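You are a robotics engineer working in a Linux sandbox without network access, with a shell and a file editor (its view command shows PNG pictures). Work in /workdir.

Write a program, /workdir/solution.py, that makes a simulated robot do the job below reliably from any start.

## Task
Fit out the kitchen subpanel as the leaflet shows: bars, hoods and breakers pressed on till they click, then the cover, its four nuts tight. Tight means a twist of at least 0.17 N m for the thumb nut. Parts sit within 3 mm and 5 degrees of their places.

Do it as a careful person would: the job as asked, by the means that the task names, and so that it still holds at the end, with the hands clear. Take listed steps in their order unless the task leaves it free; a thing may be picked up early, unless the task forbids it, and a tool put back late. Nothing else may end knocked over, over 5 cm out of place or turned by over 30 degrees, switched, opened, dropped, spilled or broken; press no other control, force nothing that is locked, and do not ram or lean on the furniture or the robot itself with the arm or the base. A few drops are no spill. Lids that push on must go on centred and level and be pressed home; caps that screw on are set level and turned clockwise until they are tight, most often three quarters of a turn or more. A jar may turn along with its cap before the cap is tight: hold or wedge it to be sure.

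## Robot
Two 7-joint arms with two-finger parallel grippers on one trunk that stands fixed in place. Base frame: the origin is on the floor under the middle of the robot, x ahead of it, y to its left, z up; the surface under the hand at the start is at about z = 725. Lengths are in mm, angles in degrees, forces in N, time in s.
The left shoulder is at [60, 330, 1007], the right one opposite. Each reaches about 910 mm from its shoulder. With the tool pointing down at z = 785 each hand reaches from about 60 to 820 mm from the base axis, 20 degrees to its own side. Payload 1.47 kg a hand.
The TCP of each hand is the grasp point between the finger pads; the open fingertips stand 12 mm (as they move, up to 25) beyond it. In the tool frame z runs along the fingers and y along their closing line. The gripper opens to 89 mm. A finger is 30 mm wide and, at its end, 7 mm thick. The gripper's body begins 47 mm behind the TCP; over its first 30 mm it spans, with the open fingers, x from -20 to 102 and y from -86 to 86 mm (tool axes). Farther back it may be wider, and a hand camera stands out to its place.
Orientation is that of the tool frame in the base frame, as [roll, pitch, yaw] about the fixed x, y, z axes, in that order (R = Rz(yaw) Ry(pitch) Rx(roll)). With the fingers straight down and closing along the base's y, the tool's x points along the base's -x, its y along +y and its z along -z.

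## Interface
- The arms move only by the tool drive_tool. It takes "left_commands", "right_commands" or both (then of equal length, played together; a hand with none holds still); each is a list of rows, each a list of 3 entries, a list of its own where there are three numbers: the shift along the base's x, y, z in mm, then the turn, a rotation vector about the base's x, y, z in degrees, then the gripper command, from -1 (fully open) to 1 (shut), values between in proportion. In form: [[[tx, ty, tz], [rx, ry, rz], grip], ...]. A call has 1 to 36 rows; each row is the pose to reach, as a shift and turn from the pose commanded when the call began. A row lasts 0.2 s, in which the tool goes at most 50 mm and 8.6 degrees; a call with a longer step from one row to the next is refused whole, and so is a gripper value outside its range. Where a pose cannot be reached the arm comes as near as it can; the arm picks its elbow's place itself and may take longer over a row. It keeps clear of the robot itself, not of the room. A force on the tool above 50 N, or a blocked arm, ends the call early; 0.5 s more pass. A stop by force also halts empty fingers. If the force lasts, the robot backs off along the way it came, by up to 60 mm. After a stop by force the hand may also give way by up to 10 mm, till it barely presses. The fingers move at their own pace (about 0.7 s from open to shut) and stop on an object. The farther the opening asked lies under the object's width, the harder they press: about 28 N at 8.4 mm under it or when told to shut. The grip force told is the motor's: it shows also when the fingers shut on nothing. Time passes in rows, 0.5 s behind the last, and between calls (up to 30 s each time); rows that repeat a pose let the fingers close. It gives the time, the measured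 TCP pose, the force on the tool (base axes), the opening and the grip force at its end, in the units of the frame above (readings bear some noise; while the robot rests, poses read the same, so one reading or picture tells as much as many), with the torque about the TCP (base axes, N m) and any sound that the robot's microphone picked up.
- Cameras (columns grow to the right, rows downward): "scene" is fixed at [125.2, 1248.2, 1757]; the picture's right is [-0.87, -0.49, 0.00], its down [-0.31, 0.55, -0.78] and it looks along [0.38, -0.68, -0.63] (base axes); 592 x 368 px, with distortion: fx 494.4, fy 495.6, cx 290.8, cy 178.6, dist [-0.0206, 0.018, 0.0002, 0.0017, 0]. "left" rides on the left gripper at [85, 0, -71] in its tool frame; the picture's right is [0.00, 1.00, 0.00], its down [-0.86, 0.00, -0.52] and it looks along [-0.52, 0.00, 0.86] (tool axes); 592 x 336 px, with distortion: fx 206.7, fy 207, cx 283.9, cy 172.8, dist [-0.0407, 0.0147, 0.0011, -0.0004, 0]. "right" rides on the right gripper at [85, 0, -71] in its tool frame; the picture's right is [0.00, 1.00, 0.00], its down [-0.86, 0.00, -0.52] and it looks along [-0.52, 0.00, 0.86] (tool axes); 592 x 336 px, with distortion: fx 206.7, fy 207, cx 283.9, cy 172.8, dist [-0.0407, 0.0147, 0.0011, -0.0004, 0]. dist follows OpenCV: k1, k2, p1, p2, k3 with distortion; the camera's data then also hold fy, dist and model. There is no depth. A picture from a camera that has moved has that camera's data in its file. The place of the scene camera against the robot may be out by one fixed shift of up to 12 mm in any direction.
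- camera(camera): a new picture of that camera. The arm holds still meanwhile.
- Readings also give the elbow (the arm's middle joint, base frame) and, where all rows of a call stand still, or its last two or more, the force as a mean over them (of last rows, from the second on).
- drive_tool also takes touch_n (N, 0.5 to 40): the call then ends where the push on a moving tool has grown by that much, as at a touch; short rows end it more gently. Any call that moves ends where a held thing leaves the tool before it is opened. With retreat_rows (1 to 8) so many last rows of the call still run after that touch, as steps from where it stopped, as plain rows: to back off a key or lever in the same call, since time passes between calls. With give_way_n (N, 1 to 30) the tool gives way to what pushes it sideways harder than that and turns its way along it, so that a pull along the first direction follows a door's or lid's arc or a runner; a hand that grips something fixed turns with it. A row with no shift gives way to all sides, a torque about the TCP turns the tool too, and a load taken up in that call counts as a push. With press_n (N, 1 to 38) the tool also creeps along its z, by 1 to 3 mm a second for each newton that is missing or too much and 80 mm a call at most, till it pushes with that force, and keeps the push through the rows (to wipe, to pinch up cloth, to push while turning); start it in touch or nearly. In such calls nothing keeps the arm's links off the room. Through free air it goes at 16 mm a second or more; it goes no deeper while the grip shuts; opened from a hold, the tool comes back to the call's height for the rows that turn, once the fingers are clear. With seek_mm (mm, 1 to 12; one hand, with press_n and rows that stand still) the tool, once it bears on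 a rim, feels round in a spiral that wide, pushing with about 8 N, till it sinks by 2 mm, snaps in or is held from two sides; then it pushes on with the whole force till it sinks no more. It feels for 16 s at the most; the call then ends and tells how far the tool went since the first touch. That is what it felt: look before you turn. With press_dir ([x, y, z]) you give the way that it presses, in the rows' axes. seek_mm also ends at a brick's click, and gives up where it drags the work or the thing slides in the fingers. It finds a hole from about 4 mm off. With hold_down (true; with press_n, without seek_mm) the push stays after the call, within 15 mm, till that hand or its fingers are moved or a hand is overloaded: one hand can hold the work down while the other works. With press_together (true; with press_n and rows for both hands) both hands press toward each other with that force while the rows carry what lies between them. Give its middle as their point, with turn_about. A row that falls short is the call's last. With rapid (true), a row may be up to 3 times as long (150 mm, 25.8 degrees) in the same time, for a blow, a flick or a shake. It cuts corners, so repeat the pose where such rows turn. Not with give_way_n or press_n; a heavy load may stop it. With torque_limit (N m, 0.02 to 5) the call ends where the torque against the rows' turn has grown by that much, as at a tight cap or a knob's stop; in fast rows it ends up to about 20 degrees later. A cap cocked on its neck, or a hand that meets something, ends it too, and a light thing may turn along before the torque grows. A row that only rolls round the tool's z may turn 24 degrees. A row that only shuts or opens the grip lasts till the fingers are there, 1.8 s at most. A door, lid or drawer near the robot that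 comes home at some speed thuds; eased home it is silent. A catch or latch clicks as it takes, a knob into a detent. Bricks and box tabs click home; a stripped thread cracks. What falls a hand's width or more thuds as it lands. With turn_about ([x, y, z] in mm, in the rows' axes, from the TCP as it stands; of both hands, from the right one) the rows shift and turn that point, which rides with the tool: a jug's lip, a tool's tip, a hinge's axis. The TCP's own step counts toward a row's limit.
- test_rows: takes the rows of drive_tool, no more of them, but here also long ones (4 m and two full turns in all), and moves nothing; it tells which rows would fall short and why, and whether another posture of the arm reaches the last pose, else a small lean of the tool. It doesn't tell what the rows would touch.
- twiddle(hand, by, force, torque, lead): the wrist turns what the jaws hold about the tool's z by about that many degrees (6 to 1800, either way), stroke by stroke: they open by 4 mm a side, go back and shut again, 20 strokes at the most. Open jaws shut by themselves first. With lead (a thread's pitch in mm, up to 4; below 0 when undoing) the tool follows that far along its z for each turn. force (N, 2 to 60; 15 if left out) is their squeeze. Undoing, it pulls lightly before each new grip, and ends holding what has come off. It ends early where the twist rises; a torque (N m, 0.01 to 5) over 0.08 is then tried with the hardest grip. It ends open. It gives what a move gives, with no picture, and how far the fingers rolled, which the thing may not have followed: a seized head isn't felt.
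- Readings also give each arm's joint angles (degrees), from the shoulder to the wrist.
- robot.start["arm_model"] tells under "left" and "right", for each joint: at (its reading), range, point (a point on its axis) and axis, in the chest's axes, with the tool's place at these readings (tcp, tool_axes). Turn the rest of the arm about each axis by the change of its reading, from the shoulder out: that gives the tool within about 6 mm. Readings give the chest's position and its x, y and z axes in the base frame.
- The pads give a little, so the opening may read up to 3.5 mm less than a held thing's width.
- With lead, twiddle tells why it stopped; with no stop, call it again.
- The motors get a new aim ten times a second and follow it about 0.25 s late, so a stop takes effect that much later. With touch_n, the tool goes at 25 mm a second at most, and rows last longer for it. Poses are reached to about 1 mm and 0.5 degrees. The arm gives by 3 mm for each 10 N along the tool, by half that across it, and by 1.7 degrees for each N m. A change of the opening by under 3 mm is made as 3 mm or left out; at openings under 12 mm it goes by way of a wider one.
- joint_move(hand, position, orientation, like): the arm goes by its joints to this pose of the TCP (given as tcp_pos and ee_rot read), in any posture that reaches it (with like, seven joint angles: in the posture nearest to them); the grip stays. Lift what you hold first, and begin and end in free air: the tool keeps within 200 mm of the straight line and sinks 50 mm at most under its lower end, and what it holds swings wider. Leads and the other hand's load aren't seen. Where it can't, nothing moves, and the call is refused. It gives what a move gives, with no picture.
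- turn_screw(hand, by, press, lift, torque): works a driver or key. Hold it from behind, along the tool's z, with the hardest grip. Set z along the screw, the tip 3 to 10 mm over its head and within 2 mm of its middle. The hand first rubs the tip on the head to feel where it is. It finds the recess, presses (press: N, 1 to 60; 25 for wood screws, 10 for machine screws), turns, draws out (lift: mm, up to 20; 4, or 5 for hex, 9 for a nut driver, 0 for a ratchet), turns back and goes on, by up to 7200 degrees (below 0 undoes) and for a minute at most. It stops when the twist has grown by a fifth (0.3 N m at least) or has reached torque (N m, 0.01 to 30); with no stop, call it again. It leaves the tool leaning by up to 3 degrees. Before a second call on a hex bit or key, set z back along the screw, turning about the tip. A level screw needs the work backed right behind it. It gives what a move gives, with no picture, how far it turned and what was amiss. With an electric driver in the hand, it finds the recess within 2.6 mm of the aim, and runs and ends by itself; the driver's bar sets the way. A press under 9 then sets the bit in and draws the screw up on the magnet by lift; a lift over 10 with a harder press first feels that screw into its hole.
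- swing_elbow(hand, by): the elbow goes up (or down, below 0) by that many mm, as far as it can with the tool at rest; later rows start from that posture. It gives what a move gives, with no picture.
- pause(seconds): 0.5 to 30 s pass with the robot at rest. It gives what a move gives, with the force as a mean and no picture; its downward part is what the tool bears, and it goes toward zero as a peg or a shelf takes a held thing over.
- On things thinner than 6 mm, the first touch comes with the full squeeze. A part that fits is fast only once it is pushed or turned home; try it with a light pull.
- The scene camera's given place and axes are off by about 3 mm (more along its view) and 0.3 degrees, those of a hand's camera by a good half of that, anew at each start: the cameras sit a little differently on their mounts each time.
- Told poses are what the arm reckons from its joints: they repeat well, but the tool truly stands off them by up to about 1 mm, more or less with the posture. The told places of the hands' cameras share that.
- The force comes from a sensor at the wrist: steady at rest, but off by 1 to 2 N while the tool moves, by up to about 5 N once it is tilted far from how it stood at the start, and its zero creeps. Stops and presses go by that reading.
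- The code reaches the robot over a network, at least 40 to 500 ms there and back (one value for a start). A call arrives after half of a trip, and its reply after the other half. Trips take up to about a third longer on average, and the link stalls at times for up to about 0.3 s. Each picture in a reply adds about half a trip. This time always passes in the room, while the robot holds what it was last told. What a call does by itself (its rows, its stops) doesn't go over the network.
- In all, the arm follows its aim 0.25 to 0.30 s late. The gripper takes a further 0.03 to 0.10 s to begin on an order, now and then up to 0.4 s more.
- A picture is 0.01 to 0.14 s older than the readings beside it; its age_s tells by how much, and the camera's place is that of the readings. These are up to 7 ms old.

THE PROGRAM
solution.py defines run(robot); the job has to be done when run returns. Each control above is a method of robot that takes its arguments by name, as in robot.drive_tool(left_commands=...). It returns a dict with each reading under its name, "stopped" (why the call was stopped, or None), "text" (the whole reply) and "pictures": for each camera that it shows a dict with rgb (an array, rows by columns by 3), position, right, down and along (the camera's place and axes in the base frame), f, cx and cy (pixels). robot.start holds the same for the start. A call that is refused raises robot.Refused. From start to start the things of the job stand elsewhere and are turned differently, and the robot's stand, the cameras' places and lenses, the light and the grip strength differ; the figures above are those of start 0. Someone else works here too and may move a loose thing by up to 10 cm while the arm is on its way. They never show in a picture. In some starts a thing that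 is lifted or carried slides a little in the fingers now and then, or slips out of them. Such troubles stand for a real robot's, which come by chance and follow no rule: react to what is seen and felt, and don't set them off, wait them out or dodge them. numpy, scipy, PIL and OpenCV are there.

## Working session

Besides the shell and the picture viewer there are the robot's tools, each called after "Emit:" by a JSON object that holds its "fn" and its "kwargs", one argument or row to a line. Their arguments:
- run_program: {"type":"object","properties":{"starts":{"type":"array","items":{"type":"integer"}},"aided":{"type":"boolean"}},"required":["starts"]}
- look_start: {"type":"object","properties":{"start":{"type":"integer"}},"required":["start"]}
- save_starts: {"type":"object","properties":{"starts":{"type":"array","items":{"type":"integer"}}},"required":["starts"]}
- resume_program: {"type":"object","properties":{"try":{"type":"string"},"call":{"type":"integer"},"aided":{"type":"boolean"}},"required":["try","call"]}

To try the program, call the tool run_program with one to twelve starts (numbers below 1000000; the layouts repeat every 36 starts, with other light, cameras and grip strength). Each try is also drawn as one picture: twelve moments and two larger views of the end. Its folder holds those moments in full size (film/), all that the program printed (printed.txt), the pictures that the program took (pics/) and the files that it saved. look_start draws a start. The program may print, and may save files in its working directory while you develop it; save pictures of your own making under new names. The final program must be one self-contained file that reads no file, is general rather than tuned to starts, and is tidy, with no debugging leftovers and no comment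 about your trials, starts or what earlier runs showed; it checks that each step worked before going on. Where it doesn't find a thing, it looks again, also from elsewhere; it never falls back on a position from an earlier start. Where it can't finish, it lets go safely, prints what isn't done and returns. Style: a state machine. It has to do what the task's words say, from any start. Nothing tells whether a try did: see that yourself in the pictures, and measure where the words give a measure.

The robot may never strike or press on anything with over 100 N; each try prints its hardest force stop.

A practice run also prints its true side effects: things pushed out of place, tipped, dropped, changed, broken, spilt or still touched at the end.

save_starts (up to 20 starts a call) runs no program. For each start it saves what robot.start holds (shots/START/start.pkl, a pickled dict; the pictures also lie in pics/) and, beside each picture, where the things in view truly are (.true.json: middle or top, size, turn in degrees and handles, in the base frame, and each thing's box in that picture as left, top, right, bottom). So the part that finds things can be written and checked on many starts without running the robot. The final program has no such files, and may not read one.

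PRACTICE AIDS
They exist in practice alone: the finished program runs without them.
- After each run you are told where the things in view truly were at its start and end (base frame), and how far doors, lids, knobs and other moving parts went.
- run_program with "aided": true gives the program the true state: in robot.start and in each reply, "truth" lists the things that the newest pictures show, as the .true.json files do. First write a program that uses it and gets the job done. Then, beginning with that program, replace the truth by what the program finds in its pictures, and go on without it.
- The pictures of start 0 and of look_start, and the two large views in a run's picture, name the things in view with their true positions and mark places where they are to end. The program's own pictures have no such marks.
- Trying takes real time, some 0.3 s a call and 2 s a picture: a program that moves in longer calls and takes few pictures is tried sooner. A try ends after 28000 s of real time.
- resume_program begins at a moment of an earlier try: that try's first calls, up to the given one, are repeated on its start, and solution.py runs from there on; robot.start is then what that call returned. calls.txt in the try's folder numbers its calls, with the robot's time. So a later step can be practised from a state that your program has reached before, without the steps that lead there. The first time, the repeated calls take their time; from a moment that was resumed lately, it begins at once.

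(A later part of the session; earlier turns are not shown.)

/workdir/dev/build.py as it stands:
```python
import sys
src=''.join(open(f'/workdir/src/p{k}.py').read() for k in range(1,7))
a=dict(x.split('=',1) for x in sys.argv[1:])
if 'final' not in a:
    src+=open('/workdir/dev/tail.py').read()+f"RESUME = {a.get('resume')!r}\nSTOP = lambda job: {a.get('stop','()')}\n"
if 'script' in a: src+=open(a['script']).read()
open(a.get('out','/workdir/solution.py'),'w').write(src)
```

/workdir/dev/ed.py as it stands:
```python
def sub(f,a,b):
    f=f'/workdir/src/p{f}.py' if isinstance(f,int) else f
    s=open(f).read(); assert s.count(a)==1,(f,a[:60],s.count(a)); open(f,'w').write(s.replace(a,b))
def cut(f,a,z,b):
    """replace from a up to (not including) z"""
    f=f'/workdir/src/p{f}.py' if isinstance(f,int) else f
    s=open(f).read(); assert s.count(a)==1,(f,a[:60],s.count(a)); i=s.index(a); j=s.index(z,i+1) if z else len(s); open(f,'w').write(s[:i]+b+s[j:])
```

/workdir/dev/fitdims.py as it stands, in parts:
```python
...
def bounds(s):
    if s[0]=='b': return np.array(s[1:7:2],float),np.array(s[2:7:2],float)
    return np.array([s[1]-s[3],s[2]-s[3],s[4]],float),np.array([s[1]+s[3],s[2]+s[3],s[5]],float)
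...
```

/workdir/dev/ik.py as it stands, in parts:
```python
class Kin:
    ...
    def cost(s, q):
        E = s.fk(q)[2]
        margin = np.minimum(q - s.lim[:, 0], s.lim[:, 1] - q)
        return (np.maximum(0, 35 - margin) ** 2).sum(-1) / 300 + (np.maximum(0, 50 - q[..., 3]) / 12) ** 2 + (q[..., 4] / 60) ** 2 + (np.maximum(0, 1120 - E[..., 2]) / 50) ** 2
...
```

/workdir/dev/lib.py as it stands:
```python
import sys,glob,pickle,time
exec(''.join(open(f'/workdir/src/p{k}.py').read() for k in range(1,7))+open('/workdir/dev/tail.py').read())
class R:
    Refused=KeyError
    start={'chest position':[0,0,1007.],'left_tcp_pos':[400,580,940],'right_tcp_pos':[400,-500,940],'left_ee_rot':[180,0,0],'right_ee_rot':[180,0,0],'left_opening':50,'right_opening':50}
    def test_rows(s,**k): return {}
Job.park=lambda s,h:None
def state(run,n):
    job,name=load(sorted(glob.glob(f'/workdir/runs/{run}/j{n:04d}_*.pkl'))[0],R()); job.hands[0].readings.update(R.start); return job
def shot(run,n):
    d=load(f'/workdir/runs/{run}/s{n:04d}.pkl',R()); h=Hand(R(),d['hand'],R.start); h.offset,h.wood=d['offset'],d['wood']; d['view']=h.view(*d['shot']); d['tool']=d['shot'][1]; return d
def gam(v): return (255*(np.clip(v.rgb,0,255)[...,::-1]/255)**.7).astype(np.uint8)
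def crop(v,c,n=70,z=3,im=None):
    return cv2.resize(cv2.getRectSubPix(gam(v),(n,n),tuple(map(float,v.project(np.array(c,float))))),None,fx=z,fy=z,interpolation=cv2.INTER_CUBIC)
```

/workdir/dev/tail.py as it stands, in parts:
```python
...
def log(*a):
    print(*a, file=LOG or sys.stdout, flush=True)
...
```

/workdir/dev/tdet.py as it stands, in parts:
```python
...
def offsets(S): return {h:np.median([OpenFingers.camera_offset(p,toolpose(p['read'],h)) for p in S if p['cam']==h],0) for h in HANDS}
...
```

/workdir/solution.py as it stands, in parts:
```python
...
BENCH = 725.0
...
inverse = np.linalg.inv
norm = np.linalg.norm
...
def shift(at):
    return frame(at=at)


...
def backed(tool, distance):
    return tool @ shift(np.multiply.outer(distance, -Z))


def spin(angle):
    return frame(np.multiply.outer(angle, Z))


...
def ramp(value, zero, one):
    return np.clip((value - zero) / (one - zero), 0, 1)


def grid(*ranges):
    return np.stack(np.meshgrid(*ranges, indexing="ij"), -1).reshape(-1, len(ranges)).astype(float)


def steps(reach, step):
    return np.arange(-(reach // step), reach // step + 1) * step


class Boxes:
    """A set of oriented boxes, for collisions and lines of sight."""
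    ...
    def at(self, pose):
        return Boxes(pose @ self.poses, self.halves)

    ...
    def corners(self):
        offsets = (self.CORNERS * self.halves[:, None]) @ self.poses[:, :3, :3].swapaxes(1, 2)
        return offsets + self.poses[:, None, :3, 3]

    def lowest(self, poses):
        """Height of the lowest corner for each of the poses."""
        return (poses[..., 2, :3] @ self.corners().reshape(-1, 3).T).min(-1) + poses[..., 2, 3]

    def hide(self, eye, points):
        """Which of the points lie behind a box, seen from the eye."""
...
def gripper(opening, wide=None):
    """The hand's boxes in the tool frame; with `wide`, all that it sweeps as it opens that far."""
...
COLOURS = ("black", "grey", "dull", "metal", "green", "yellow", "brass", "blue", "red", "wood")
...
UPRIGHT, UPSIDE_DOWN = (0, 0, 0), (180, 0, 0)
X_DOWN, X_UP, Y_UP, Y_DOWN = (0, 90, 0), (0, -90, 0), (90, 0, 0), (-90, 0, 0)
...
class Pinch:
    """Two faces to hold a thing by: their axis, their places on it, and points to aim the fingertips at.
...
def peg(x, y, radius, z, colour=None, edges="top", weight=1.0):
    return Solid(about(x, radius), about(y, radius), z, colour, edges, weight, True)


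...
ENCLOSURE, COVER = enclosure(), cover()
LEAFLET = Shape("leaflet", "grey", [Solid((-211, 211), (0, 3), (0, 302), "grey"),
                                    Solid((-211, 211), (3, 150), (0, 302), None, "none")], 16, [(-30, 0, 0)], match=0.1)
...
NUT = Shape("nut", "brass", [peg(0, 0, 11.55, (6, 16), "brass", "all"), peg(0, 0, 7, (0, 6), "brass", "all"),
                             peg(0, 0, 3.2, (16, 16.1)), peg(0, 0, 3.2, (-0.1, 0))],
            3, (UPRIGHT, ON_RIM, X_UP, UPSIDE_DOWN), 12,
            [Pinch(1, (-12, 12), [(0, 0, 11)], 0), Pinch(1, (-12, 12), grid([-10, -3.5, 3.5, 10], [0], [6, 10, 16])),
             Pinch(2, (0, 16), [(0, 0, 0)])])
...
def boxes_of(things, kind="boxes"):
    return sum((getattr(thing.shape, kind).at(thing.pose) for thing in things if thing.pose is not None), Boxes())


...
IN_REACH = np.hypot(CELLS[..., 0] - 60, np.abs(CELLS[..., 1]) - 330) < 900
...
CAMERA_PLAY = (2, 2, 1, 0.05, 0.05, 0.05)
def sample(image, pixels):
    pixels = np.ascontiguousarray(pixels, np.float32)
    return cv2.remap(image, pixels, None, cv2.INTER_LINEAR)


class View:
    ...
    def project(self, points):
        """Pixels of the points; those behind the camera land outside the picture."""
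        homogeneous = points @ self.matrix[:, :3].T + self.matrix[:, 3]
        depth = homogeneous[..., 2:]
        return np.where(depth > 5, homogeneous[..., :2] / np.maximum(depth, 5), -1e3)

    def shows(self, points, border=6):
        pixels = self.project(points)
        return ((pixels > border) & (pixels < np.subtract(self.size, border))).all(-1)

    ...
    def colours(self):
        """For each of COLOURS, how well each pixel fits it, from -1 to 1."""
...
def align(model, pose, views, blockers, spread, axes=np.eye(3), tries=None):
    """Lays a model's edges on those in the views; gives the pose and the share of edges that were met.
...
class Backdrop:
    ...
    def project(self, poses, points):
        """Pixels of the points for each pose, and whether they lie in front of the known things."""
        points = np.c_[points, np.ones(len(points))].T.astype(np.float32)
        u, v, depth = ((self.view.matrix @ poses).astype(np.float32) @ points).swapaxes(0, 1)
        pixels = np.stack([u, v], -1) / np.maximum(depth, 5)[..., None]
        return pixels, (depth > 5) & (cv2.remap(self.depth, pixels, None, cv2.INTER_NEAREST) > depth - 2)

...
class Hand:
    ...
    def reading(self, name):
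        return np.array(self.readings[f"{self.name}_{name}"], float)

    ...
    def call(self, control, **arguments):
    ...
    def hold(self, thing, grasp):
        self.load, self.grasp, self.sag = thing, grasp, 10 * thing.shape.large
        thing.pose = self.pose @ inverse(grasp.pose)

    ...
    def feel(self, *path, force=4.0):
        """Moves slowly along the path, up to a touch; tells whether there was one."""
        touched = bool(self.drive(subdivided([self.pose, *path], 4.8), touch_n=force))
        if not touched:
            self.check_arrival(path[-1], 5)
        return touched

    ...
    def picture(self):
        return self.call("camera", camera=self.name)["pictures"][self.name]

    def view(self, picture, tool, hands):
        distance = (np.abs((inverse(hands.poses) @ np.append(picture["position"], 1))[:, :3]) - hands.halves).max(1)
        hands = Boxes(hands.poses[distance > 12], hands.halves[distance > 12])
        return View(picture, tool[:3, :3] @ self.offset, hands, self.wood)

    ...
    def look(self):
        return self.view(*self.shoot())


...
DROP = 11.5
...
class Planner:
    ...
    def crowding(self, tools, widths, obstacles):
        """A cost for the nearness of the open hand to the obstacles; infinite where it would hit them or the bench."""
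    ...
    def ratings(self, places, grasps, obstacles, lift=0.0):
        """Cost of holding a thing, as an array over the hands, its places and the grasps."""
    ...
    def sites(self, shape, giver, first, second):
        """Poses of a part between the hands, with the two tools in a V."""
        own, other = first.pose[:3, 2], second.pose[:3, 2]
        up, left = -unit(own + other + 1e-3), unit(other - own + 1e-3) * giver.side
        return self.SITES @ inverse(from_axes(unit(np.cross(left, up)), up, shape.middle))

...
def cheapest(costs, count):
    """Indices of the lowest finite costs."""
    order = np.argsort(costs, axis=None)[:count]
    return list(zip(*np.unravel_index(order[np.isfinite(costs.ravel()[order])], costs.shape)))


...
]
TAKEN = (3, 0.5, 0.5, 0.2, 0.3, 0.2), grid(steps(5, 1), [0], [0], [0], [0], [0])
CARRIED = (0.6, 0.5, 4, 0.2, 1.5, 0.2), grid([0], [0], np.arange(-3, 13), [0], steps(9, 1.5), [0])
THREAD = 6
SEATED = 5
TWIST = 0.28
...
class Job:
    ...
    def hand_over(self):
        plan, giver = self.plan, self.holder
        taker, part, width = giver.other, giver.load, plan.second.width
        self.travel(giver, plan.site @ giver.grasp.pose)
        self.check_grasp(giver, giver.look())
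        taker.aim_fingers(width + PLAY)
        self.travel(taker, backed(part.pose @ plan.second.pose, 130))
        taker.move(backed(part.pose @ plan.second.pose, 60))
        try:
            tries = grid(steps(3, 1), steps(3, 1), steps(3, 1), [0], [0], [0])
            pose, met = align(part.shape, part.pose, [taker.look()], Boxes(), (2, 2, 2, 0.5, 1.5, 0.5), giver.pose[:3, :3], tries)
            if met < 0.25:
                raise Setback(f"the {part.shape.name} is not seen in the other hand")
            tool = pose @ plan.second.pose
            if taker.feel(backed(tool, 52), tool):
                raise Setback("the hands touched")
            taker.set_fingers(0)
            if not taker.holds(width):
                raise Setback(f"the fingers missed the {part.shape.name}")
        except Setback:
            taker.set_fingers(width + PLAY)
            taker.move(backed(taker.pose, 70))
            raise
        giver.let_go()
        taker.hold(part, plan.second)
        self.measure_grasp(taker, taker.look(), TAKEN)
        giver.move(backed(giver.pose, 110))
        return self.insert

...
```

```bash
cd /workdir; grep -E "^(PLAN|!!)" runs/033_start48/log.txt | cut -c1-200; python3 dev/build.py final=1; wc solution.py; awk '{ if (length($0) > 125) print FILENAME": "FNR": "length($0) }' solution.py | wc -l; awk '{ if (length($0) > 120) n++ } END {print n}' solution.py; python3 -m pyflakes solution.py 2>&1 | head; cat src/p1.py
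```

```text
PLAN single breaker right cost 11.1 w76 at [ 549.7 -395.5  747.1] tilt 0 up [1. 0. 0.] -> HO [520.  -23.7 846.3] g2 [ 5.   0.  71.4] (87.39999999999998, -35, 16) [629.3  25.6 812.4] tilt 0 up [0. 0. 1
PLAN single breaker right cost 9.4 w25 at [ 581.1 -212.7  769.4] tilt 39 up [-0.   0.4 -0.9] -> None [ 570.  -207.2  778.5] tilt 30 up [0. 1. 0.]
PLAN single breaker right cost 12.6 w25 at [ 580.3 -207.7  780.3] tilt 15 up [ 0. -1.  0.] -> HO [ 520.  -246.6  849.6] g2 [ 5.   0.  75.4] (112.79999999999998, -35, 16) [629.7   0.2 816.4] tilt 0 up 
PLAN enclosure right cost 0.6 w3 at [558.3 116.8 796.5] tilt 0 up [0. 0. 1.] -> None [498.3  96.8 796.5] tilt 0 up [0. 0. 1.]
  2096  12751 108235 solution.py
10
34
python3.13: No module named pyflakes
"""Fits out the kitchen subpanel as its leaflet shows.

Both hand cameras survey the bench and every thing is matched with a model of its shape. A state
machine then works through the leaflet: bars, hoods, breakers, cover, nuts. Parts that lie on their
side are righted by passing them from hand to hand, and the enclosure is pulled nearer where a seat
is out of reach. Lengths are in mm, angles in degrees, forces in N; poses are 4 x 4 matrices.
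"""
import itertools
from contextlib import suppress
from dataclasses import dataclass, replace
from functools import cached_property

import cv2
import numpy as np
from scipy.spatial.transform import Rotation

BENCH = 725.0
WORK_AREA = np.array([[380.0, -520.0], [960.0, 880.0]])
HANDS = ("left", "right")
FULLY_OPEN = 88.8
CAMERA = np.array([85.0, 0, -71, 1])
X, Y, Z = np.eye(3)
inverse = np.linalg.inv
norm = np.linalg.norm


# ---------------------------------------------------------------- geometry

def frame(turn=(0, 0, 0), at=(0, 0, 0)):
    """Poses from rotation vectors and positions; both may be stacks."""
    turn, at = np.broadcast_arrays(np.asarray(turn, float), np.asarray(at, float))
    pose = np.tile(np.eye(4), turn.shape[:-1] + (1, 1))
    matrices = Rotation.from_rotvec(turn.reshape(-1, 3).copy(), degrees=True).as_matrix()
    pose[..., :3, :3] = matrices.reshape(turn.shape + (3,))
    pose[..., :3, 3] = at
    return pose


def shift(at):
    return frame(at=at)


def raised(pose, height):
    return shift(np.multiply.outer(height, Z)) @ pose


def backed(tool, distance):
    return tool @ shift(np.multiply.outer(distance, -Z))


def spin(angle):
    return frame(np.multiply.outer(angle, Z))


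def from_axes(x, z, at):
    pose = shift(at)
    pose[..., :3, :3] = np.stack(np.broadcast_arrays(x, np.cross(z, x), z), -1)
    return pose


def apply(pose, points):
    return np.asarray(points, float) @ pose[:3, :3].T + pose[:3, 3]


def turn_of(pose):
    return Rotation.from_matrix(pose[..., :3, :3]).as_rotvec(degrees=True)


def tilt_of(tool):
    """How far a tool leans from pointing straight down."""
    return np.degrees(np.arccos(np.clip(-tool[..., 2, 2], -1, 1)))


def unit(vector):
    return vector / np.maximum(norm(vector, axis=-1, keepdims=True), 1e-9)


def heading(vector):
    return np.degrees(np.arctan2(vector[..., 1], vector[..., 0]))


def wrap(angle):
    return (angle + 180) % 360 - 180


def ramp(value, zero, one):
    return np.clip((value - zero) / (one - zero), 0, 1)


def grid(*ranges):
    return np.stack(np.meshgrid(*ranges, indexing="ij"), -1).reshape(-1, len(ranges)).astype(float)


def steps(reach, step):
    return np.arange(-(reach // step), reach // step + 1) * step


class Boxes:
    """A set of oriented boxes, for collisions and lines of sight."""

    CORNERS = grid((-1, 1), (-1, 1), (-1, 1))

    def __init__(self, poses=(), halves=()):
        self.poses = np.reshape(poses, (-1, 4, 4))
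        self.halves = np.reshape(halves, (-1, 3))

    @classmethod
    def spanning(cls, spans):
        spans = np.array(spans, float)
        return cls(shift(spans.mean(2)), np.ptp(spans, axis=2) / 2)

    def __add__(self, other):
        return Boxes(np.concatenate([self.poses, other.poses]), np.concatenate([self.halves, other.halves]))

    def at(self, pose):
        return Boxes(pose @ self.poses, self.halves)

    def grown(self, margin):
        return Boxes(self.poses, np.maximum(self.halves + margin, 0))

    def corners(self):
        offsets = (self.CORNERS * self.halves[:, None]) @ self.poses[:, :3, :3].swapaxes(1, 2)
        return offsets + self.poses[:, None, :3, 3]

    def lowest(self, poses):
        """Height of the lowest corner for each of the poses."""
        return (poses[..., 2, :3] @ self.corners().reshape(-1, 3).T).min(-1) + poses[..., 2, 3]

    def hide(self, eye, points):
        """Which of the points lie behind a box, seen from the eye."""
        local = inverse(self.poses).astype(np.float32)
        start = local[:, :3, :3] @ points.T.astype(np.float32) + local[:, :3, 3:]
        ray = (local[:, :3, :3] @ eye + local[:, :3, 3]).astype(np.float32)[..., None] - start
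        ray[ray == 0] = 1e-6
        half = self.halves.astype(np.float32)[..., None]
        first, second = (-half - start) / ray, (half - start) / ray
        enter, leave = np.minimum(first, second).max(1), np.maximum(first, second).min(1)
        return ((leave > enter) & (leave > 0) & (enter < 1)).any(0)

    def gap(self, poses, other, enough=25.0, hopeless=-np.inf):
        """Distance to the other boxes for each of the poses, by separating axes; negative in a collision.

        Beyond the last two bounds it is not worked out exactly.
        """
        poses = np.reshape(poses, (-1, 4, 4))
        result = np.full(len(poses), float(enough))
        into = inverse(other.poses)
        for box, half in zip(self.poses, self.halves):
            index = np.flatnonzero(result > hopeless)
            placed = poses[index] @ box
            centres = np.einsum("bij,nj->nbi", into[:, :3], placed[:, :, 3])
            n, b = np.nonzero((np.abs(centres) - other.halves).max(2) < norm(half) + enough)
            axes = (into[b, :3, :3] @ placed[n, :3, :3]).swapaxes(1, 2)
            fixed = np.broadcast_to(np.eye(3), axes.shape)
            lines = np.concatenate([axes, fixed, np.cross(axes[:, :, None], fixed[:, None]).reshape(-1, 9, 3)], 1)
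            apart = (np.abs(lines @ centres[n, b, :, None]) - np.abs(lines) @ other.halves[b, :, None])[..., 0]
            apart -= np.abs(lines @ axes.swapaxes(1, 2)) @ half
            length = norm(lines, axis=2)
            np.minimum.at(result, index[n], np.where(length > 0.05, apart / (length + 1e-9), -np.inf).max(1))
        return result


def fingertip(opening):
    """How far the fingertips stand beyond the TCP."""
    return np.sqrt(55 ** 2 - (opening / 2 - 9) ** 2) - 30


def gripper(opening, wide=None):
    """The hand's boxes in the tool frame; with `wide`, all that it sweeps as it opens that far."""
    wide = opening if wide is None else min(wide, FULLY_OPEN)
    inner, outer, tip, back = opening / 2, wide / 2, fingertip(opening), fingertip(wide)
    spans = [((-26, 26), (-50, 50), (-85, -47)), ((-38, 38), (-51, 51), (-150, -85)),
             ((-57, -38), (-22, 22), (-133, -84)), ((70, 106), (-16, 16), (-97, -59)),
             ((30, 80), (-8, 8), (-128, -82)), ((-50, 50), (-50, 50), (-200, -150)),
             ((-100, 100), (-100, 100), (-300, -205))]
    for side in (1, -1):
        spans += [((-15, 15), (side * inner, side * (outer + 7.5)), (back - 40, tip)),
                  ((-12, 12), (side * (inner + 7), side * (outer + 13)), (back - 40, tip - 11)),
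                  ((-18, 18), (side * (inner + 2), side * (outer + 22)), (-50, tip - 37)),
                  ((-12, 12), (side * (inner + 2), side * min(outer + 43, 87)), (-85, tip - 54))]
    return Boxes.spanning(spans[::-1])
```

```bash
cd /workdir; cat src/p4.py; sed -n 300,331p src/p3.py
```

```text
# ---------------------------------------------------------------- the hands

CARRY_HEIGHT = BENCH + 96
PLAY = 12
MOST_SLIDE = 25


class Setback(Exception):
    """A step did not work: the hands withdraw and the bench is surveyed anew."""


def upright_tool(at, camera_side=0.0, lean=0.0):
    """The tool pointing down with its camera toward a heading, and leaning toward the camera."""
    return shift(at) @ spin(camera_side) @ frame((180, 0, 0)) @ frame((0, lean, 0))


def subdivided(poses, step=40.0, turn=7.5):
    """Poses along a path, after its first, that are no farther apart than a step and a turn."""
    poses = np.asarray(poses)
    turns = turn_of(poses[1:] @ inverse(poses[:-1]))
    shifts = np.diff(poses[:, :3, 3], axis=0)
    lengths = np.maximum(norm(shifts, axis=1) / step, norm(turns, axis=1) / turn) + 1e-6
    marks = np.append(0, lengths.cumsum())
    along = np.interp(np.linspace(0, marks[-1], int(marks[-1]) + 2)[1:], marks, np.arange(len(marks)))
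    index = np.minimum(along.astype(int), len(turns) - 1)
    part = (along - index)[:, None]
    result = frame(turns[index] * part) @ poses[index]
    result[:, :3, 3] = poses[index, :3, 3] + shifts[index] * part
    return result


class Hand:
    """One arm with its gripper and camera. Both hands share the robot's latest readings."""

    def __init__(self, robot, name, readings):
        self.robot, self.name, self.readings = robot, name, readings
        self.side = 1 if name == "left" else -1
        self.shoulder = np.add(readings["chest position"], (60, self.side * 330, 0))
        self.home = upright_tool((400, 40 + self.side * 540, 940))
        self.other = self.load = self.grasp = self.wood = None
        self.command, self.clicks, self.sag, self.offset = -1.0, 0, 0, np.zeros(3)

    def reading(self, name):
        return np.array(self.readings[f"{self.name}_{name}"], float)

    @property
    def pose(self):
        pose = shift(self.reading("tcp_pos"))
        pose[:3, :3] = Rotation.from_euler("xyz", self.reading("ee_rot"), degrees=True).as_matrix()
        return pose

    @property
    def body(self):
        """The boxes of the hand and its load, in the tool frame; the load also as far out as it may have sagged."""
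        load = self.load.shape.boxes.at(inverse(self.grasp.pose)) if self.load else Boxes()
        return gripper(self.reading("opening")) + load + (load.at(shift(self.sag * Z)) if self.sag else Boxes())

    def call(self, control, **arguments):
        reply = getattr(self.robot, control)(**arguments)
        self.readings.update(reply)
        heard = str(reply.get("heard"))
        self.clicks += heard.count("snap") + heard.count("click") - heard.count("pop")
        if self.load:
            self.load.pose = self.pose @ inverse(self.grasp.pose)
        return reply

    def hold(self, thing, grasp):
        self.load, self.grasp, self.sag = thing, grasp, 10 * thing.shape.large
        thing.pose = self.pose @ inverse(grasp.pose)

    def holds(self, width):
        return -4.5 < self.reading("opening") - width < 3

    # The arm is reckoned as lying in the plane of its shoulder and the tool's axis.

    def outward(self, at, axis):
        line = at - self.shoulder
        return line - (line * axis).sum(-1, keepdims=True) * axis

    def roll(self, tools):
        outward = self.outward(tools[..., :3, 3], tools[..., :3, 2])
        return -heading(np.einsum("...i,...ij->...j", outward, tools[..., :3, :3]))

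    def strain(self, tools):
        """How awkward the tool's poses are for the arm; infinite out of reach."""
        at, axis = tools[..., :3, 3], tools[..., :3, 2]
        across, along = norm(self.outward(at, axis), axis=-1), ((at - self.shoulder) * axis).sum(-1)
        wrist, roll, tilt = np.hypot(across - 76, along - 247), np.abs(self.roll(tools)), tilt_of(tools)
        strain = 3 * ramp(wrist, 590, 636) ** 2 + 3 * ramp(wrist, 360, 260) ** 2 + 3 * ramp(across, 330, 170)
        strain += roll / 200 + 3 * ramp(roll + tilt / 2, 110, 165) + (tilt / 30) ** 2
        fine = (wrist < 636) & (wrist > 260) & (across > 170) & (roll + tilt / 2 < 165) & (tilt < 62)
        return np.where(fine, strain, np.inf)

    def between(self, start, goal):
        """Poses from one to the other, along which the wrist stays within its range."""
        part = np.linspace(0, 1, 25)[:, None]
        at, axis = ((1 - part) * start[:3, k] + part * goal[:3, k] for k in (3, 2))
        first = self.roll(start)
        if abs(first) > 140 and np.allclose(start, self.pose):
            wrist = -self.side * self.reading("joint angles")[6]
            first = wrist + wrap(first - wrist)
        axis = unit(axis)
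        return from_axes(unit(self.outward(at, axis)), axis, at) @ spin(np.linspace(first, self.roll(goal), 25))

    def route(self, start, goal, obstacles):
        """A path that rises over the things on the bench and keeps off the obstacles, as a list of legs."""
        body, middle = self.body, (start[:3, 3] + goal[:3, 3]) / 2
        needed = min(15, body.gap([start, goal], obstacles).min() - 1)
        for detour in (None, (500, middle[1], middle[2]), (470, self.side * 330, 900)):
            stops = [start, goal]
            if detour is not None:
                stops[1:1] = [self.moved(start, detour), self.moved(goal, detour)]
            path = np.concatenate([self.between(first, second) for first, second in zip(stops, stops[1:])])
            path = raised(path, np.maximum(CARRY_HEIGHT - body.lowest(path), 0))
            if body.gap(path, obstacles).min() > needed:
                legs = [[start, path[0]], path, [path[-1], goal]]
                return [leg for leg in legs if not np.allclose(leg[0], leg[-1], atol=1e-3) or leg is path]
        raise Setback(f"no free way for the {self.name} hand")

    def moved(self, tool, at):
        """The tool at another place, with the same roll and lean."""
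        return from_axes(unit(self.outward(np.array(at), tool[:3, 2])), tool[:3, 2], at) @ spin(self.roll(tool))

    def rows(self, start, poses):
        rows, last = [], np.zeros(3)
        for pose, turn in zip(poses, turn_of(poses @ inverse(start))):
            last = min(turn, turn - 360 * unit(turn), key=lambda vector: norm(vector - last))
            rows.append([(pose[:3, 3] - start[:3, 3]).tolist(), last.tolist(), self.command])
        return {f"{self.name}_commands": rows}

    def can_reach(self, *goals):
        """Whether the robot says that the tool can go to these poses, one after the other."""
        stops = [self.pose, *goals]
        path = np.concatenate([self.between(first, second)[3::3] for first, second in zip(stops, stops[1:])])
        return f"{self.name} hand would fall short" not in self.robot.test_rows(**self.rows(stops[0], path))

    def drive(self, poses, **options):
        """Follows the poses; tells why it was stopped, if it was."""
        start = self.pose
        for first in range(0, len(poses), 36):
            stopped = self.call("drive_tool", **self.rows(start, poses[first:first + 36]), **options)["stopped"]
            if self.load and "left the tool" in str(stopped):
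                raise Setback(f"the {self.load.shape.name} slipped out")
            if stopped:
                return stopped
            start = poses[first:first + 36][-1]
        return None

    def follow(self, legs, step=40.0):
        """Moves through free air, with a rest at each corner and a short last step, on which the arm lands precisely."""
        goal = legs[-1][-1]
        poses = np.concatenate([[self.pose]] + [np.concatenate([subdivided(leg, step), leg[-1:]]) for leg in legs])[:-1]
        stopped = self.drive(np.concatenate([poses[1:-1], subdivided(poses[-2:], 6, 1.5)[-2:]]))
        if stopped:
            raise Setback(stopped)
        self.check_arrival(goal, 15)

    def check_arrival(self, goal, slack):
        if norm(self.pose[:3, 3] - goal[:3, 3]) > slack or norm(turn_of(self.pose @ inverse(goal))) > 5:
            raise Setback(f"the {self.name} hand fell short")

    def unwind(self):
        """Takes the hand home by the arm's joints, into the plainest posture, if there is a way."""
        at = self.home[:3, 3]
        like = [-self.side * heading(at - self.shoulder), -15, 0, 130, 0, 60, -self.side * float(self.roll(self.home))]
        angles = Rotation.from_matrix(self.home[:3, :3]).as_euler("xyz", degrees=True)
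        with suppress(self.robot.Refused):
            self.call("joint_move", hand=self.name, position=at.tolist(), orientation=angles.tolist(), like=like)

    def move(self, goal):
        self.follow([[self.pose, goal]], 25.0)

    def feel(self, *path, force=4.0):
        """Moves slowly along the path, up to a touch; tells whether there was one."""
        touched = bool(self.drive(subdivided([self.pose, *path], 4.8), touch_n=force))
        if not touched:
            self.check_arrival(path[-1], 5)
        return touched

    def stay(self, rows=1, **options):
        return self.drive(np.tile(self.pose, (rows, 1, 1)), **options)

    def aim_fingers(self, opening):
        """Sets the opening that the fingers take on during the next move."""
        self.command = float(np.clip(1 - 2 * opening / FULLY_OPEN, -1, 1))

    def set_fingers(self, opening):
        self.aim_fingers(opening)
        self.stay()

    def let_go(self, play=PLAY):
        width, self.load = self.grasp.width, None
        self.set_fingers(width + play)

    def bear(self, force, rows=5, **options):
        """Presses straight down with a force, giving way sideways."""
        return self.stay(rows, press_n=force, press_dir=[0, 0, -1], **(options or {"give_way_n": 1}))

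    def sinks(self, force):
        """Bears down for a moment; tells whether the tool has got any deeper."""
        before = self.pose[2, 3]
        self.bear(force)
        return self.pose[2, 3] < before - 3

    def press(self, force, clicks):
        """Presses down until there have been that many clicks or up to the force, and eases off again."""
        for target in (12, 22, 30, 38):
            if self.clicks < clicks:
                self.bear(min(force, target))
        for _ in range(5):
            push = self.reading("contact_force")[2]
            if self.clicks >= clicks or push > force - 3:
                break
            self.drive(np.tile(raised(self.pose, -0.2 * (force - push) - 0.6), (2, 1, 1)))
        self.ease()

    def ease(self):
        """Lets a push on the work die away, slowly enough to give way sideways."""
        for target in np.arange(min(self.reading("contact_force")[2] - 9, 38), 3, -9):
            self.bear(float(target), 2)
        self.bear(1.5, 4)

    def picture(self):
        return self.call("camera", camera=self.name)["pictures"][self.name]

    def view(self, picture, tool, hands):
        distance = (np.abs((inverse(hands.poses) @ np.append(picture["position"], 1))[:, :3]) - hands.halves).max(1)
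        hands = Boxes(hands.poses[distance > 12], hands.halves[distance > 12])
        return View(picture, tool[:3, :3] @ self.offset, hands, self.wood)

    def shoot(self):
        """A picture, with the tool's pose and the boxes of both hands at that moment."""
        picture = self.picture()
        return picture, self.pose, sum((gripper(hand.reading("opening")).at(hand.pose) for hand in (self, self.other)), Boxes())

    def look(self):
        return self.view(*self.shoot())




class Backdrop:
    """What a view shows beyond the known things: their depth, and the colours and edges that they don't explain."""

    def __init__(self, view, things):
        self.view = view
        self.rays = grid(*map(np.arange, view.size[::-1]), [1])[:, [1, 0, 2]].reshape(*view.size[::-1], 3)
        self.rays = self.rays @ inverse(view.matrix[:, :3]).T
        self.depth = ((view.eye[2] - BENCH) / np.maximum(-self.rays[..., 2], 0.05)).astype(np.float32)
        faces, boxes = np.full(self.depth.shape, -1, np.int16), boxes_of(things)
        for k, (pose, half, corners) in enumerate(zip(boxes.poses, boxes.halves, boxes.corners())):
            pixels = np.clip(view.project(corners), 0, view.size).astype(int)
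            window = tuple(slice(low, high + 1) for low, high in zip(pixels.min(0), pixels.max(0)))[::-1]
            start, rays = (view.eye - pose[:3, 3]) @ pose[:3, :3], self.rays[window] @ pose[:3, :3] + 1e-9
            enter, leave = (-start - half * np.sign(rays)) / rays, (-start + half * np.sign(rays)) / rays
            hit = (enter.max(2) < leave.min(2)) & (enter.max(2) < self.depth[window])
            self.depth[window][hit], faces[window][hit] = enter.max(2)[hit], 3 * k + enter.argmax(2)[hit]
        self.depth *= view.free_of(Boxes())
        tint = np.array([colour for thing in things for colour in thing.shape.tints] + [COLOURS.index("wood")])[faces // 3]
        expected = [cv2.dilate((tint == k).astype(np.float32), np.ones((7, 7))) for k in range(len(COLOURS))]
        explained = ramp((expected * (view.colours + 1)).max(0), 0.4, 1.2)
        xx, xy, yy, gain = np.moveaxis(view.slopes, -1, 0)
        strength = ramp(np.sqrt(xx + yy) * gain, 1.5, 6)
        self.colours = np.minimum(view.colours, np.maximum(view.colours, 0) * (1 - explained)).astype(np.float32)
        self.colours[BLACK] -= ramp(np.sqrt(xx + yy) * gain, 5, 10) / 2
        ways = np.stack([xx - yy, xy], -1) / (xx + yy + 1e-3)[..., None]
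        edges = ways * (strength * (1 - 0.9 * ramp((ways * self.outlines(faces)).sum(2), 0.3, 0.8)))[..., None]
        self.edges = {blur: cv2.GaussianBlur(edges.astype(np.float32), (0, 0), blur) for blur in (3, 1.5, 0.5)}

    @staticmethod
    def outlines(faces):
```

```bash
cd /workdir; awk '{ if (length($0) > 120) print FILENAME":"FNR":"$0 }' src/p?.py; python3 - <<'E'
import ast,re,collections
src=open('/workdir/solution.py').read(); t=ast.parse(src)
names=collections.Counter(re.findall(r'[A-Za-z_]\w*',src))
defs=set()
for n in ast.walk(t):
    if isinstance(n,(ast.FunctionDef,ast.ClassDef)): defs.add(n.name)
    if isinstance(n,ast.Name) and isinstance(n.ctx,ast.Store): defs.add(n.id)
    if isinstance(n,ast.Attribute) and isinstance(n.ctx,ast.Store): defs.add(n.attr)
    if isinstance(n,ast.arg): defs.add(n.arg)
print([d for d in defs if names[d]<2])
for f in ast.walk(t):
    if isinstance(f,ast.FunctionDef):
        st={n.id for n in ast.walk(f) if isinstance(n,ast.Name) and isinstance(n.ctx,ast.Store)}|{a.arg for a in f.args.args}
        ld={n.id for n in ast.walk(f) if isinstance(n,ast.Name) and isinstance(n.ctx,ast.Load)}
        if st-ld-{'_','self'}: print(f.name,st-ld-{'_','self'})
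E
```

```text
src/p2.py:126:            poses = np.array([shift(aim + across * (np.mean(pinch.span) - across @ aim)) @ backed(turns @ spin(flip), back)
src/p2.py:230:        solids += [Solid((a * 130, a * 157.3), (b * 74.5, b * 102.3), (62, 65), "grey", "top"), peg(x, y, 3, (65, 77.5))]
src/p2.py:268:HOOD = Shape("hood", "yellow", [Solid((-11.5, 11.5), (-11.5, 11.5), (0, 19), "yellow")], 4, (UPRIGHT, X_UP, UPSIDE_DOWN), 4,
src/p2.py:269:             [Pinch(1, (-11.5, 11.5), [(x, 0, 10) for x in (0, -7, 7)], 15), Pinch(1, (-11.5, 11.5), grid([0, -7, 7], [0], [3, 16])),
src/p3.py:71:                    blue=ramp(cool, 0.55, 0.8) * ramp(blue, 0.3, 0.45), red=ramp(red, 0.1, 0.35) * ramp(light, -0.1, -0.35),
src/p3.py:110:        views = [view for view in self.views if view.shows(point, -20) and not view.hands.hide(view.eye, point[None])[0]]
src/p3.py:167:                met = 0.3 * met + 0.7 * np.mean([align(shape, pose, [view], blockers, CAMERA_PLAY)[1] for view in views])
src/p3.py:189:            facing = ramp((unit(view.eye - faces) * normals).sum(1), 0.2, 0.6) * view.shows(faces) * (0.15 + normals[:, 2])
src/p3.py:201:            fits, seen = fits + weights * sample(view.colours[COLOURS.index(colour)], view.project(points)), seen + weights
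src/p3.py:210:        fits = self.plan_view(shape.colour, min(2 * shape.bounds.halves.min(), 25)) * self.on_bench * (IN_REACH | (shape is LEAFLET))
src/p3.py:255:            merit = ((middle >= before) & (middle > after)) * np.sqrt(middle) * np.exp(-(offsets[1:-1, None] / reach) ** 2)
src/p3.py:259:            pull = np.stack([((view.project(points + axis / 10) - pixels) * normals).sum(1) * 10 for axis in np.eye(3)], 1)
src/p3.py:319:        tint = np.array([colour for thing in things for colour in thing.shape.tints] + [COLOURS.index("wood")])[faces // 3]
src/p3.py:334:        dx, dy = (cv2.Sobel(cv2.GaussianBlur(shades[faces], (0, 0), 1), cv2.CV_32F, *order) for order in ((1, 0), (0, 1)))
src/p3.py:433:    stages = [(60, 3, 20), (20, 3, 10)] * (shape is COVER) + [(100, 3, 5), (40, 1.5, 2.5), (10, 0.5, 1.5), (3, 0.5, 0.8)]
src/p3.py:441:                moves = random.normal(0, reach, (len(poses), 1200 // len(poses), 6)) * np.repeat([0.6, 40 / shape.radius], 3)
src/p4.py:150:        """Moves through free air, with a rest at each corner and a short last step, on which the arm lands precisely."""
src/p4.py:234:        return picture, self.pose, sum((gripper(hand.reading("opening")).at(hand.pose) for hand in (self, self.other)), Boxes())
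src/p5.py:60:    SITES = frame(grid([-15, 0, 15], [-20, 0], [-30, 0, 30])[:, None], grid([520], [-220, -110, 0, 110], [870])).reshape(-1, 4, 4)
src/p5.py:90:            alike = (norm(tools[..., :3, 3] - tool[:3, 3], axis=-1) < 15) & ((tools * tool)[..., :3, :3].sum((-1, -2)) > 2.9)
src/p5.py:100:        cost += 2 * ENCLOSURE.bounds.at(self.panel.pose).hide(thing.middle, cameras.reshape(-1, 3)).reshape(cost.shape[1:])
src/p5.py:109:        cost[..., fits] = self.ratings(places, grasps, boxes_of([self.panel, self.job.leaflet]), DROP * bool(shape.push))
src/p5.py:167:                    cost += 2 * (self.panel.shape.bounds.at(self.panel.pose).hide(1e4 * Z, sites[:, :3, 3] * (X + Y) + BENCH * Z))
src/p5.py:176:        """Those of the first grasps that leave room for the second hand to come and the first to go, with their gaps."""
src/p5.py:224:            lowest = np.array([gripper(grasp.width, grasp.width + PLAY).lowest(end) for grasp, end in zip(grasps, ends)])
src/p5.py:238:                total = total[best] + self.crowding(goals[best] @ grasp.pose, np.full(len(best), grasp.width), obstacles)
src/p5.py:239:                plans += [Plan(total[j], thing, hand, pose, grasp, goals[best[j]]) for j, in cheapest(total, 5 if held_by else 1)]
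src/p5.py:261:            free = (gaps > gaps[0] - 1.5).all(0) & corners.any(1) & ((middles > self.job.area[0]) & (middles < self.job.area[1])).all(1)
src/p5.py:273:            plans += [Plan(cost[h, j, k], thing, self.hands[h], thing.pose, grasps[k], places[j]) for h, j, k in cheapest(cost, 5)]
src/p6.py:102:        return any(not hand.feel(shift(way) @ hand.pose, force=9) for way in (ways[0], -70 * hand.pose[:3, 2], *ways[1:4]))
src/p6.py:148:                hand.wood = np.median([np.log(rgb[0] / rgb[2]) for rgb in (hand.view(*shot).bench + 5 for shot in shots)])
src/p6.py:280:        hand.hold(thing, replace(plan.grasp, pose=plan.grasp.pose @ shift((inverse(tool) @ hand.pose)[:3, 3] * (X + Z))))
src/p6.py:344:            pose, met = align(part.shape, part.pose, [taker.look()], Boxes(), (2, 2, 2, 0.5, 1.5, 0.5), giver.pose[:3, :3], tries)
src/p6.py:418:                return self.screw if part.shape is NUT else self.lay if part.shape is COVER else self.push if crowded else self.press
['__add__']
```

```bash
cd /workdir; cp -r src src_v9; PYTHONPATH=dev python3 - <<'E'
from ed import *
sub(2,'''            poses = np.array([shift(aim + across * (np.mean(pinch.span) - across @ aim)) @ backed(turns @ spin(flip), back)
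                              for aim in pinch.aims for flip in (0, 180)
''','''            aims = [aim + across * (np.mean(pinch.span) - across @ aim) for aim in pinch.aims]
            poses = np.array([shift(aim) @ backed(turns @ spin(flip), back) for aim in aims for flip in (0, 180)
''')
sub(2,'''(62, 65), "grey", "top"), peg(x, y, 3, (65, 77.5))]''','''(62, 65), "grey", "top"),
                   peg(x, y, 3, (65, 77.5))]''')
sub(2,'''(0, 19), "yellow")], 4, (UPRIGHT, X_UP, UPSIDE_DOWN), 4,
             [Pinch(1, (-11.5, 11.5), [(x, 0, 10) for x in (0, -7, 7)], 15), Pinch(1, (-11.5, 11.5), grid([0, -7, 7], [0], [3, 16])),
              Pinch(2, (0, 19), [(0, 0, 0)])], (19, 0))''','''(0, 19), "yellow")],
             4, (UPRIGHT, X_UP, UPSIDE_DOWN), 4,
             [Pinch(1, (-11.5, 11.5), [(x, 0, 10) for x in (0, -7, 7)], 15),
              Pinch(1, (-11.5, 11.5), grid([0, -7, 7], [0], [3, 16])), Pinch(2, (0, 19), [(0, 0, 0)])], (19, 0))''')
sub(3,'''ramp(blue, 0.3, 0.45), red=''','''ramp(blue, 0.3, 0.45),
                    red=''')
sub(3,'''if view.shows(point, -20) and not view.hands.hide(view.eye, point[None])[0]]''','''
                 if view.shows(point, -20) and not view.hands.hide(view.eye, point[None])[0]]''')
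sub(3,'''in self.views \n''','''in self.views\n''')
sub(3,'''                met = 0.3 * met + 0.7 * np.mean([align(shape, pose, [view], blockers, CAMERA_PLAY)[1] for view in views])
''','''                singly = [align(shape, pose, [view], blockers, CAMERA_PLAY)[1] for view in views]
                met = 0.3 * met + 0.7 * np.mean(singly)
''')
sub(3,'''0.2, 0.6) * view.shows(faces) * (0.15 + normals[:, 2])
''','''0.2, 0.6) * view.shows(faces)
            facing *= 0.15 + normals[:, 2]
''')
sub(3,'''            fits, seen = fits + weights * sample(view.colours[COLOURS.index(colour)], view.project(points)), seen + weights
''','''            fits += weights * sample(view.colours[COLOURS.index(colour)], view.project(points))
            seen += weights
''')
sub(3,'''25)) * self.on_bench * (IN_REACH | (shape is LEAFLET))
''','''25))
        fits *= self.on_bench & (IN_REACH | (shape is LEAFLET))
''')
sub(3,'''            merit = ((middle >= before) & (middle > after)) * np.sqrt(middle) * np.exp(-(offsets[1:-1, None] / reach) ** 2)
''','''            ridges = (middle >= before) & (middle > after)
            merit = ridges * np.sqrt(middle) * np.exp(-(offsets[1:-1, None] / reach) ** 2)
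''')
sub(3,'''.sum(1) * 10 for axis in np.eye(3)], 1)''','''.sum(1) * 10
                             for axis in np.eye(3)], 1)''')
sub(3,'''        tint = np.array([colour for thing in things for colour in thing.shape.tints] + [COLOURS.index("wood")])[faces // 3]
''','''        tints = [colour for thing in things for colour in thing.shape.tints] + [COLOURS.index("wood")]
        tint = np.array(tints)[faces // 3]
''')
sub(3,'''        dx, dy = (cv2.Sobel(cv2.GaussianBlur(shades[faces], (0, 0), 1), cv2.CV_32F, *order) for order in ((1, 0), (0, 1)))
''','''        painted = cv2.GaussianBlur(shades[faces], (0, 0), 1)
        dx, dy = (cv2.Sobel(painted, cv2.CV_32F, *order) for order in ((1, 0), (0, 1)))
''')
sub(3,'''(shape is COVER) + [(100, 3, 5), (40''','''(shape is COVER)
    stages += [(100, 3, 5), (40''')
sub(3,'''1200 // len(poses), 6)) * np.repeat([0.6, 40 / shape.radius], 3)
''','''1200 // len(poses), 6))
                moves *= np.repeat([0.6, 40 / shape.radius], 3)
''')
sub(4,'''"""Moves through free air, with a rest at each corner and a short last step, on which the arm lands precisely."""''','''"""Moves through free air, with a rest at each corner and a short last step for a precise landing."""''')
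sub(4,'''        picture = self.picture()
        return picture, self.pose, sum((gripper(hand.reading("opening")).at(hand.pose) for hand in (self, self.other)), Boxes())
''','''        picture = self.call("camera", camera=self.name)["pictures"][self.name]
        own, other = (gripper(hand.reading("opening")).at(hand.pose) for hand in (self, self.other))
        return picture, self.pose, own + other
''')
sub(4,'''    def picture(self):
        return self.call("camera", camera=self.name)["pictures"][self.name]

''','')
sub(5,'''[-30, 0, 30])[:, None], grid([520]''','''[-30, 0, 30])[:, None],
                  grid([520]''')
sub(5,'''axis=-1) < 15) & ((tools * tool)[..., :3, :3].sum((-1, -2)) > 2.9)
''','''axis=-1) < 15
            alike &= (tools * tool)[..., :3, :3].sum((-1, -2)) > 2.9
''')
sub(5,'alike = (norm(tools','alike = norm(tools')
sub(5,'''        cost += 2 * ENCLOSURE.bounds.at(self.panel.pose).hide(thing.middle, cameras.reshape(-1, 3)).reshape(cost.shape[1:])
''','''        unseen = ENCLOSURE.bounds.at(self.panel.pose).hide(thing.middle, cameras.reshape(-1, 3))
        cost += 2 * unseen.reshape(cost.shape[1:])
''')
sub(5,'''        cost[..., fits] = self.ratings(places, grasps, boxes_of([self.panel, self.job.leaflet]), DROP * bool(shape.push))
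''','''        obstacles = boxes_of([self.panel, self.job.leaflet])
        cost[..., fits] = self.ratings(places, grasps, obstacles, DROP * bool(shape.push))
''')
sub(5,'''                    cost += 2 * (self.panel.shape.bounds.at(self.panel.pose).hide(1e4 * Z, sites[:, :3, 3] * (X + Y) + BENCH * Z))
''','''                    below = sites[:, :3, 3] * (X + Y) + BENCH * Z
                    cost += 2 * self.panel.shape.bounds.at(self.panel.pose).hide(1e4 * Z, below)
''')
sub(5,'''"""Those of the first grasps that leave room for the second hand to come and the first to go, with their gaps."""''','''"""The first grasps that leave room for the second hand to come and the first to go, with their gaps."""''')
sub(5,'''.lowest(end) for grasp, end in zip(grasps, ends)])''','''.lowest(end)
                               for grasp, end in zip(grasps, ends)])''')
sub(5,'''                total = total[best] + self.crowding(goals[best] @ grasp.pose, np.full(len(best), grasp.width), obstacles)
''','''                widths = np.full(len(best), grasp.width)
                total = total[best] + self.crowding(goals[best] @ grasp.pose, widths, obstacles)
''')
sub(5,'''goals[best[j]]) for j, in cheapest(total, 5 if held_by else 1)]''','''goals[best[j]])
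                          for j, in cheapest(total, 5 if held_by else 1)]''')
sub(5,'''            free = (gaps > gaps[0] - 1.5).all(0) & corners.any(1) & ((middles > self.job.area[0]) & (middles < self.job.area[1])).all(1)
''','''            inside = ((middles > self.job.area[0]) & (middles < self.job.area[1])).all(1)
            free = (gaps > gaps[0] - 1.5).all(0) & corners.any(1) & inside
''')
sub(5,'''places[j]) for h, j, k in cheapest(cost, 5)]''','''places[j])
                      for h, j, k in cheapest(cost, 5)]''')
sub(6,'''        return any(not hand.feel(shift(way) @ hand.pose, force=9) for way in (ways[0], -70 * hand.pose[:3, 2], *ways[1:4]))
''','''        backward = -70 * hand.pose[:3, 2]
        return any(not hand.feel(shift(way) @ hand.pose, force=9) for way in (ways[0], backward, *ways[1:4]))
''')
sub(6,'''                hand.wood = np.median([np.log(rgb[0] / rgb[2]) for rgb in (hand.view(*shot).bench + 5 for shot in shots)])
''','''                red, _, blue = np.transpose([hand.view(*shot).bench + 5 for shot in shots])
                hand.wood = np.median(np.log(red / blue))
''')
sub(6,'''        hand.hold(thing, replace(plan.grasp, pose=plan.grasp.pose @ shift((inverse(tool) @ hand.pose)[:3, 3] * (X + Z))))
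''','''        off_aim = (inverse(tool) @ hand.pose)[:3, 3] * (X + Z)
        hand.hold(thing, replace(plan.grasp, pose=plan.grasp.pose @ shift(off_aim)))
''')
sub(6,'''            tries = grid(steps(3, 1), steps(3, 1), steps(3, 1), [0], [0], [0])
            pose, met = align(part.shape, part.pose, [taker.look()], Boxes(), (2, 2, 2, 0.5, 1.5, 0.5), giver.pose[:3, :3], tries)
''','''            pose, met = align(part.shape, part.pose, [taker.look()], Boxes(), OFFERED[0], giver.pose[:3, :3], OFFERED[1])
'''.replace("OFFERED[0], giver.pose[:3, :3], OFFERED[1])","spread, giver.pose[:3, :3], tries)").replace("            pose, met","            spread, tries = OFFERED\n            pose, met"))
sub(6,'''THREAD = 6
''','''OFFERED = (2, 2, 2, 0.5, 1.5, 0.5), grid(steps(3, 1), steps(3, 1), steps(3, 1), [0], [0], [0])
THREAD = 6
''')
sub(6,'''TAKEN = (3''','''# How far a held part may be off along and about the tool's axes, and the moves to compare first.
TAKEN = (3''')
sub(6,'''                return self.screw if part.shape is NUT else self.lay if part.shape is COVER else self.push if crowded else self.press
''','''                return {NUT: self.screw, COVER: self.lay}.get(part.shape, self.push if crowded else self.press)
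''')
E
awk '{ if (length($0) > 120) print FILENAME":"FNR":"$0 }' src/p?.py; diff -r src_v9 src | grep -c '^>'; grep -n "\.picture()" dev/*.py src/*.py | head; python3 dev/build.py final=1; python3 -c "
import runpy; runpy.run_path('/workdir/solution.py'); print('ok')"; grep -n "  $" solution.py | head; cat dev/sim.py | head -60
```

```text
68
ok
"""Offline dry run of the planner on detected layouts: moves are taken as done."""
import sys,pickle,time
import os
SRC=os.environ.get('SRC','src'); NOISE=int(os.environ.get('NOISE',0)); DROPS=float(os.environ.get('DROPS',0))
exec(''.join(open(f'/workdir/{SRC}/p{k}.py').read() for k in range(1,7))+open('/workdir/dev/tail.py').read())
class R:
    Refused=KeyError
    start={'chest position':[0,0,1007.],'left_tcp_pos':[400,580,940],'right_tcp_pos':[400,-500,940],'left_ee_rot':[180,0,0],'right_ee_rot':[180,0,0],'left_opening':50,'right_opening':50}
    def test_rows(s,**k): return {}
Job.park=lambda s,h:None
def jitter(t,rng,a):
    if NOISE: t.pose=shift(t.middle+rng.normal(0,a,3)*(X+Y))@spin(rng.normal(0,a)*(0.3 if t.shape.large else 1))@shift(-t.middle)@t.pose
def layout(s,job):
    for t,(n,P) in zip(job.things,pickle.load(open(f'/workdir/lay/{s}.pkl','rb'))): t.pose=P
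V='-v' in sys.argv
if __name__=='__main__':
  for s in [int(a) for a in sys.argv[1:] if a.isdigit()]:
    job=Job(R()); layout(s,job); rng=np.random.default_rng(s+100*NOISE); [jitter(t,rng,1) for t in job.things]; t0=time.time(); out=[]
    c=boxes_of([job.panel,*job.loose]).corners().reshape(-1,3)[:,:2]; job.area=np.array([c.min(0),c.max(0)])
    while job.steps:
        try: st=job.choose()
        except Setback as e: out.append(f'FAIL {e}'); dump((job,'choose'),f'/tmp/fail_{NOISE}_{s}.pkl'); break
        if st not in (job.pick,job.fish): out.append('GIVEUP'); dump((job,'choose'),f'/tmp/fail_{NOISE}_{s}.pkl'); break
        p=job.plan
        if V: print(describe(p))
        if DROPS and p.thing is not job.panel and rng.random()<DROPS:
            t=p.thing
            for _ in range(300):
                at=(t.middle if rng.random()<.5 else job.panel.middle)*(X+Y)+rng.normal(0,(80,130,0) if not t.shape.large else (30,50,0))
                P=shift(at)@spin(rng.uniform(0,360))@(t.shape.rests[rng.integers(len(t.shape.rests))] if not t.shape.large else t.shape.rests[0])
                if (at[:2]>job.area[0]).all() and (at[:2]<job.area[1]).all() and t.shape.boxes.gap(P,boxes_of([o for o in job.things if o is not t],'bounds'))[0]>1: t.pose=P; t.astray=False; out.append('*'+t.shape.name[:3]); break
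            continue
        n=p.thing.shape.name; n=''.join(w[0] for w in n.split()).upper()
        if p.seat:
            out.append(f"{n}{'' if p.site is None else '>'}{p.hand.name[0]}{p.cost:.0f}")
            job.loose.remove(p.thing); job.panel.shape=job.panel.shape.joined(p.thing.shape,p.seat); job.steps[0].remove((p.thing.shape,p.seat)); job.steps=[x for x in job.steps if x]; job.plans=0; job.stops=[]
        else:
            out.append(f"[{'' if p.grasp.width else 'DRAG'}{n.lower()}{p.hand.name[0]}{p.cost:.0f}{(p.goal-p.pose)[:2,3].round() if p.thing is job.panel else ''}]"); p.thing.pose=p.thing.shape.settled(p.goal) if p.grasp.width and p.thing is not job.panel else p.goal; jitter(p.thing,rng,2); hasattr(job,'stops') and p.grasp.width and job.stops.append(p.thing.middle); out[-1]+="F"*(st==job.fish); [setattr(t,"astray",False) for t in job.loose if st==job.fish]
    print(s,f'{time.time()-t0:.0f}s',' '.join(out),flush=True)
```

```bash
cd /workdir; export OMP_NUM_THREADS=1 OPENBLAS_NUM_THREADS=1
(SRC=src timeout 520 python3 dev/sim.py $(seq 0 2 34) | cut -d' ' -f1,3- > /tmp/s1.txt &  SRC=src_v9 timeout 520 python3 dev/sim.py $(seq 0 2 34) | cut -d' ' -f1,3- > /tmp/s2.txt; wait); wc -l /tmp/s1.txt /tmp/s2.txt; diff /tmp/s1.txt /tmp/s2.txt && echo same; grep -c -E "FAIL|GIVEUP" /tmp/s1.txt
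```

```text
  18 /tmp/s1.txt
  18 /tmp/s2.txt
  36 total
same
0
```

```bash
cd /workdir; export OMP_NUM_THREADS=1 OPENBLAS_NUM_THREADS=1
(python3 dev/det36.py 0 6 10 16 > /tmp/d1.txt & python3 dev/z2.py zz 0 3 8 > /tmp/d2.txt 2>&1; wait); cat /tmp/d1.txt /tmp/d2.txt; python3 dev/build.py final=1; md5sum solution.py
```

```text
0 19s worst 1.5 
6 19s worst 4.0 
10 18s worst 3.7 
16 21s worst 3.0 
0 191 199 single b m 0.76 78s [ 0.2 -1.9  1.9] tilt 49 49 gap 0.0
3 1911 67 ground b m 1.61 27s [0.9 1.3 0.7] tilt 2 0 gap 0.9
8 1922 93 neutral  m 1.58 26s [-1.4 -0.4 -0.4] tilt 94 90 gap 0.0
ce0142f7c2a2bc05eaf3ee7724990c54  solution.py
```

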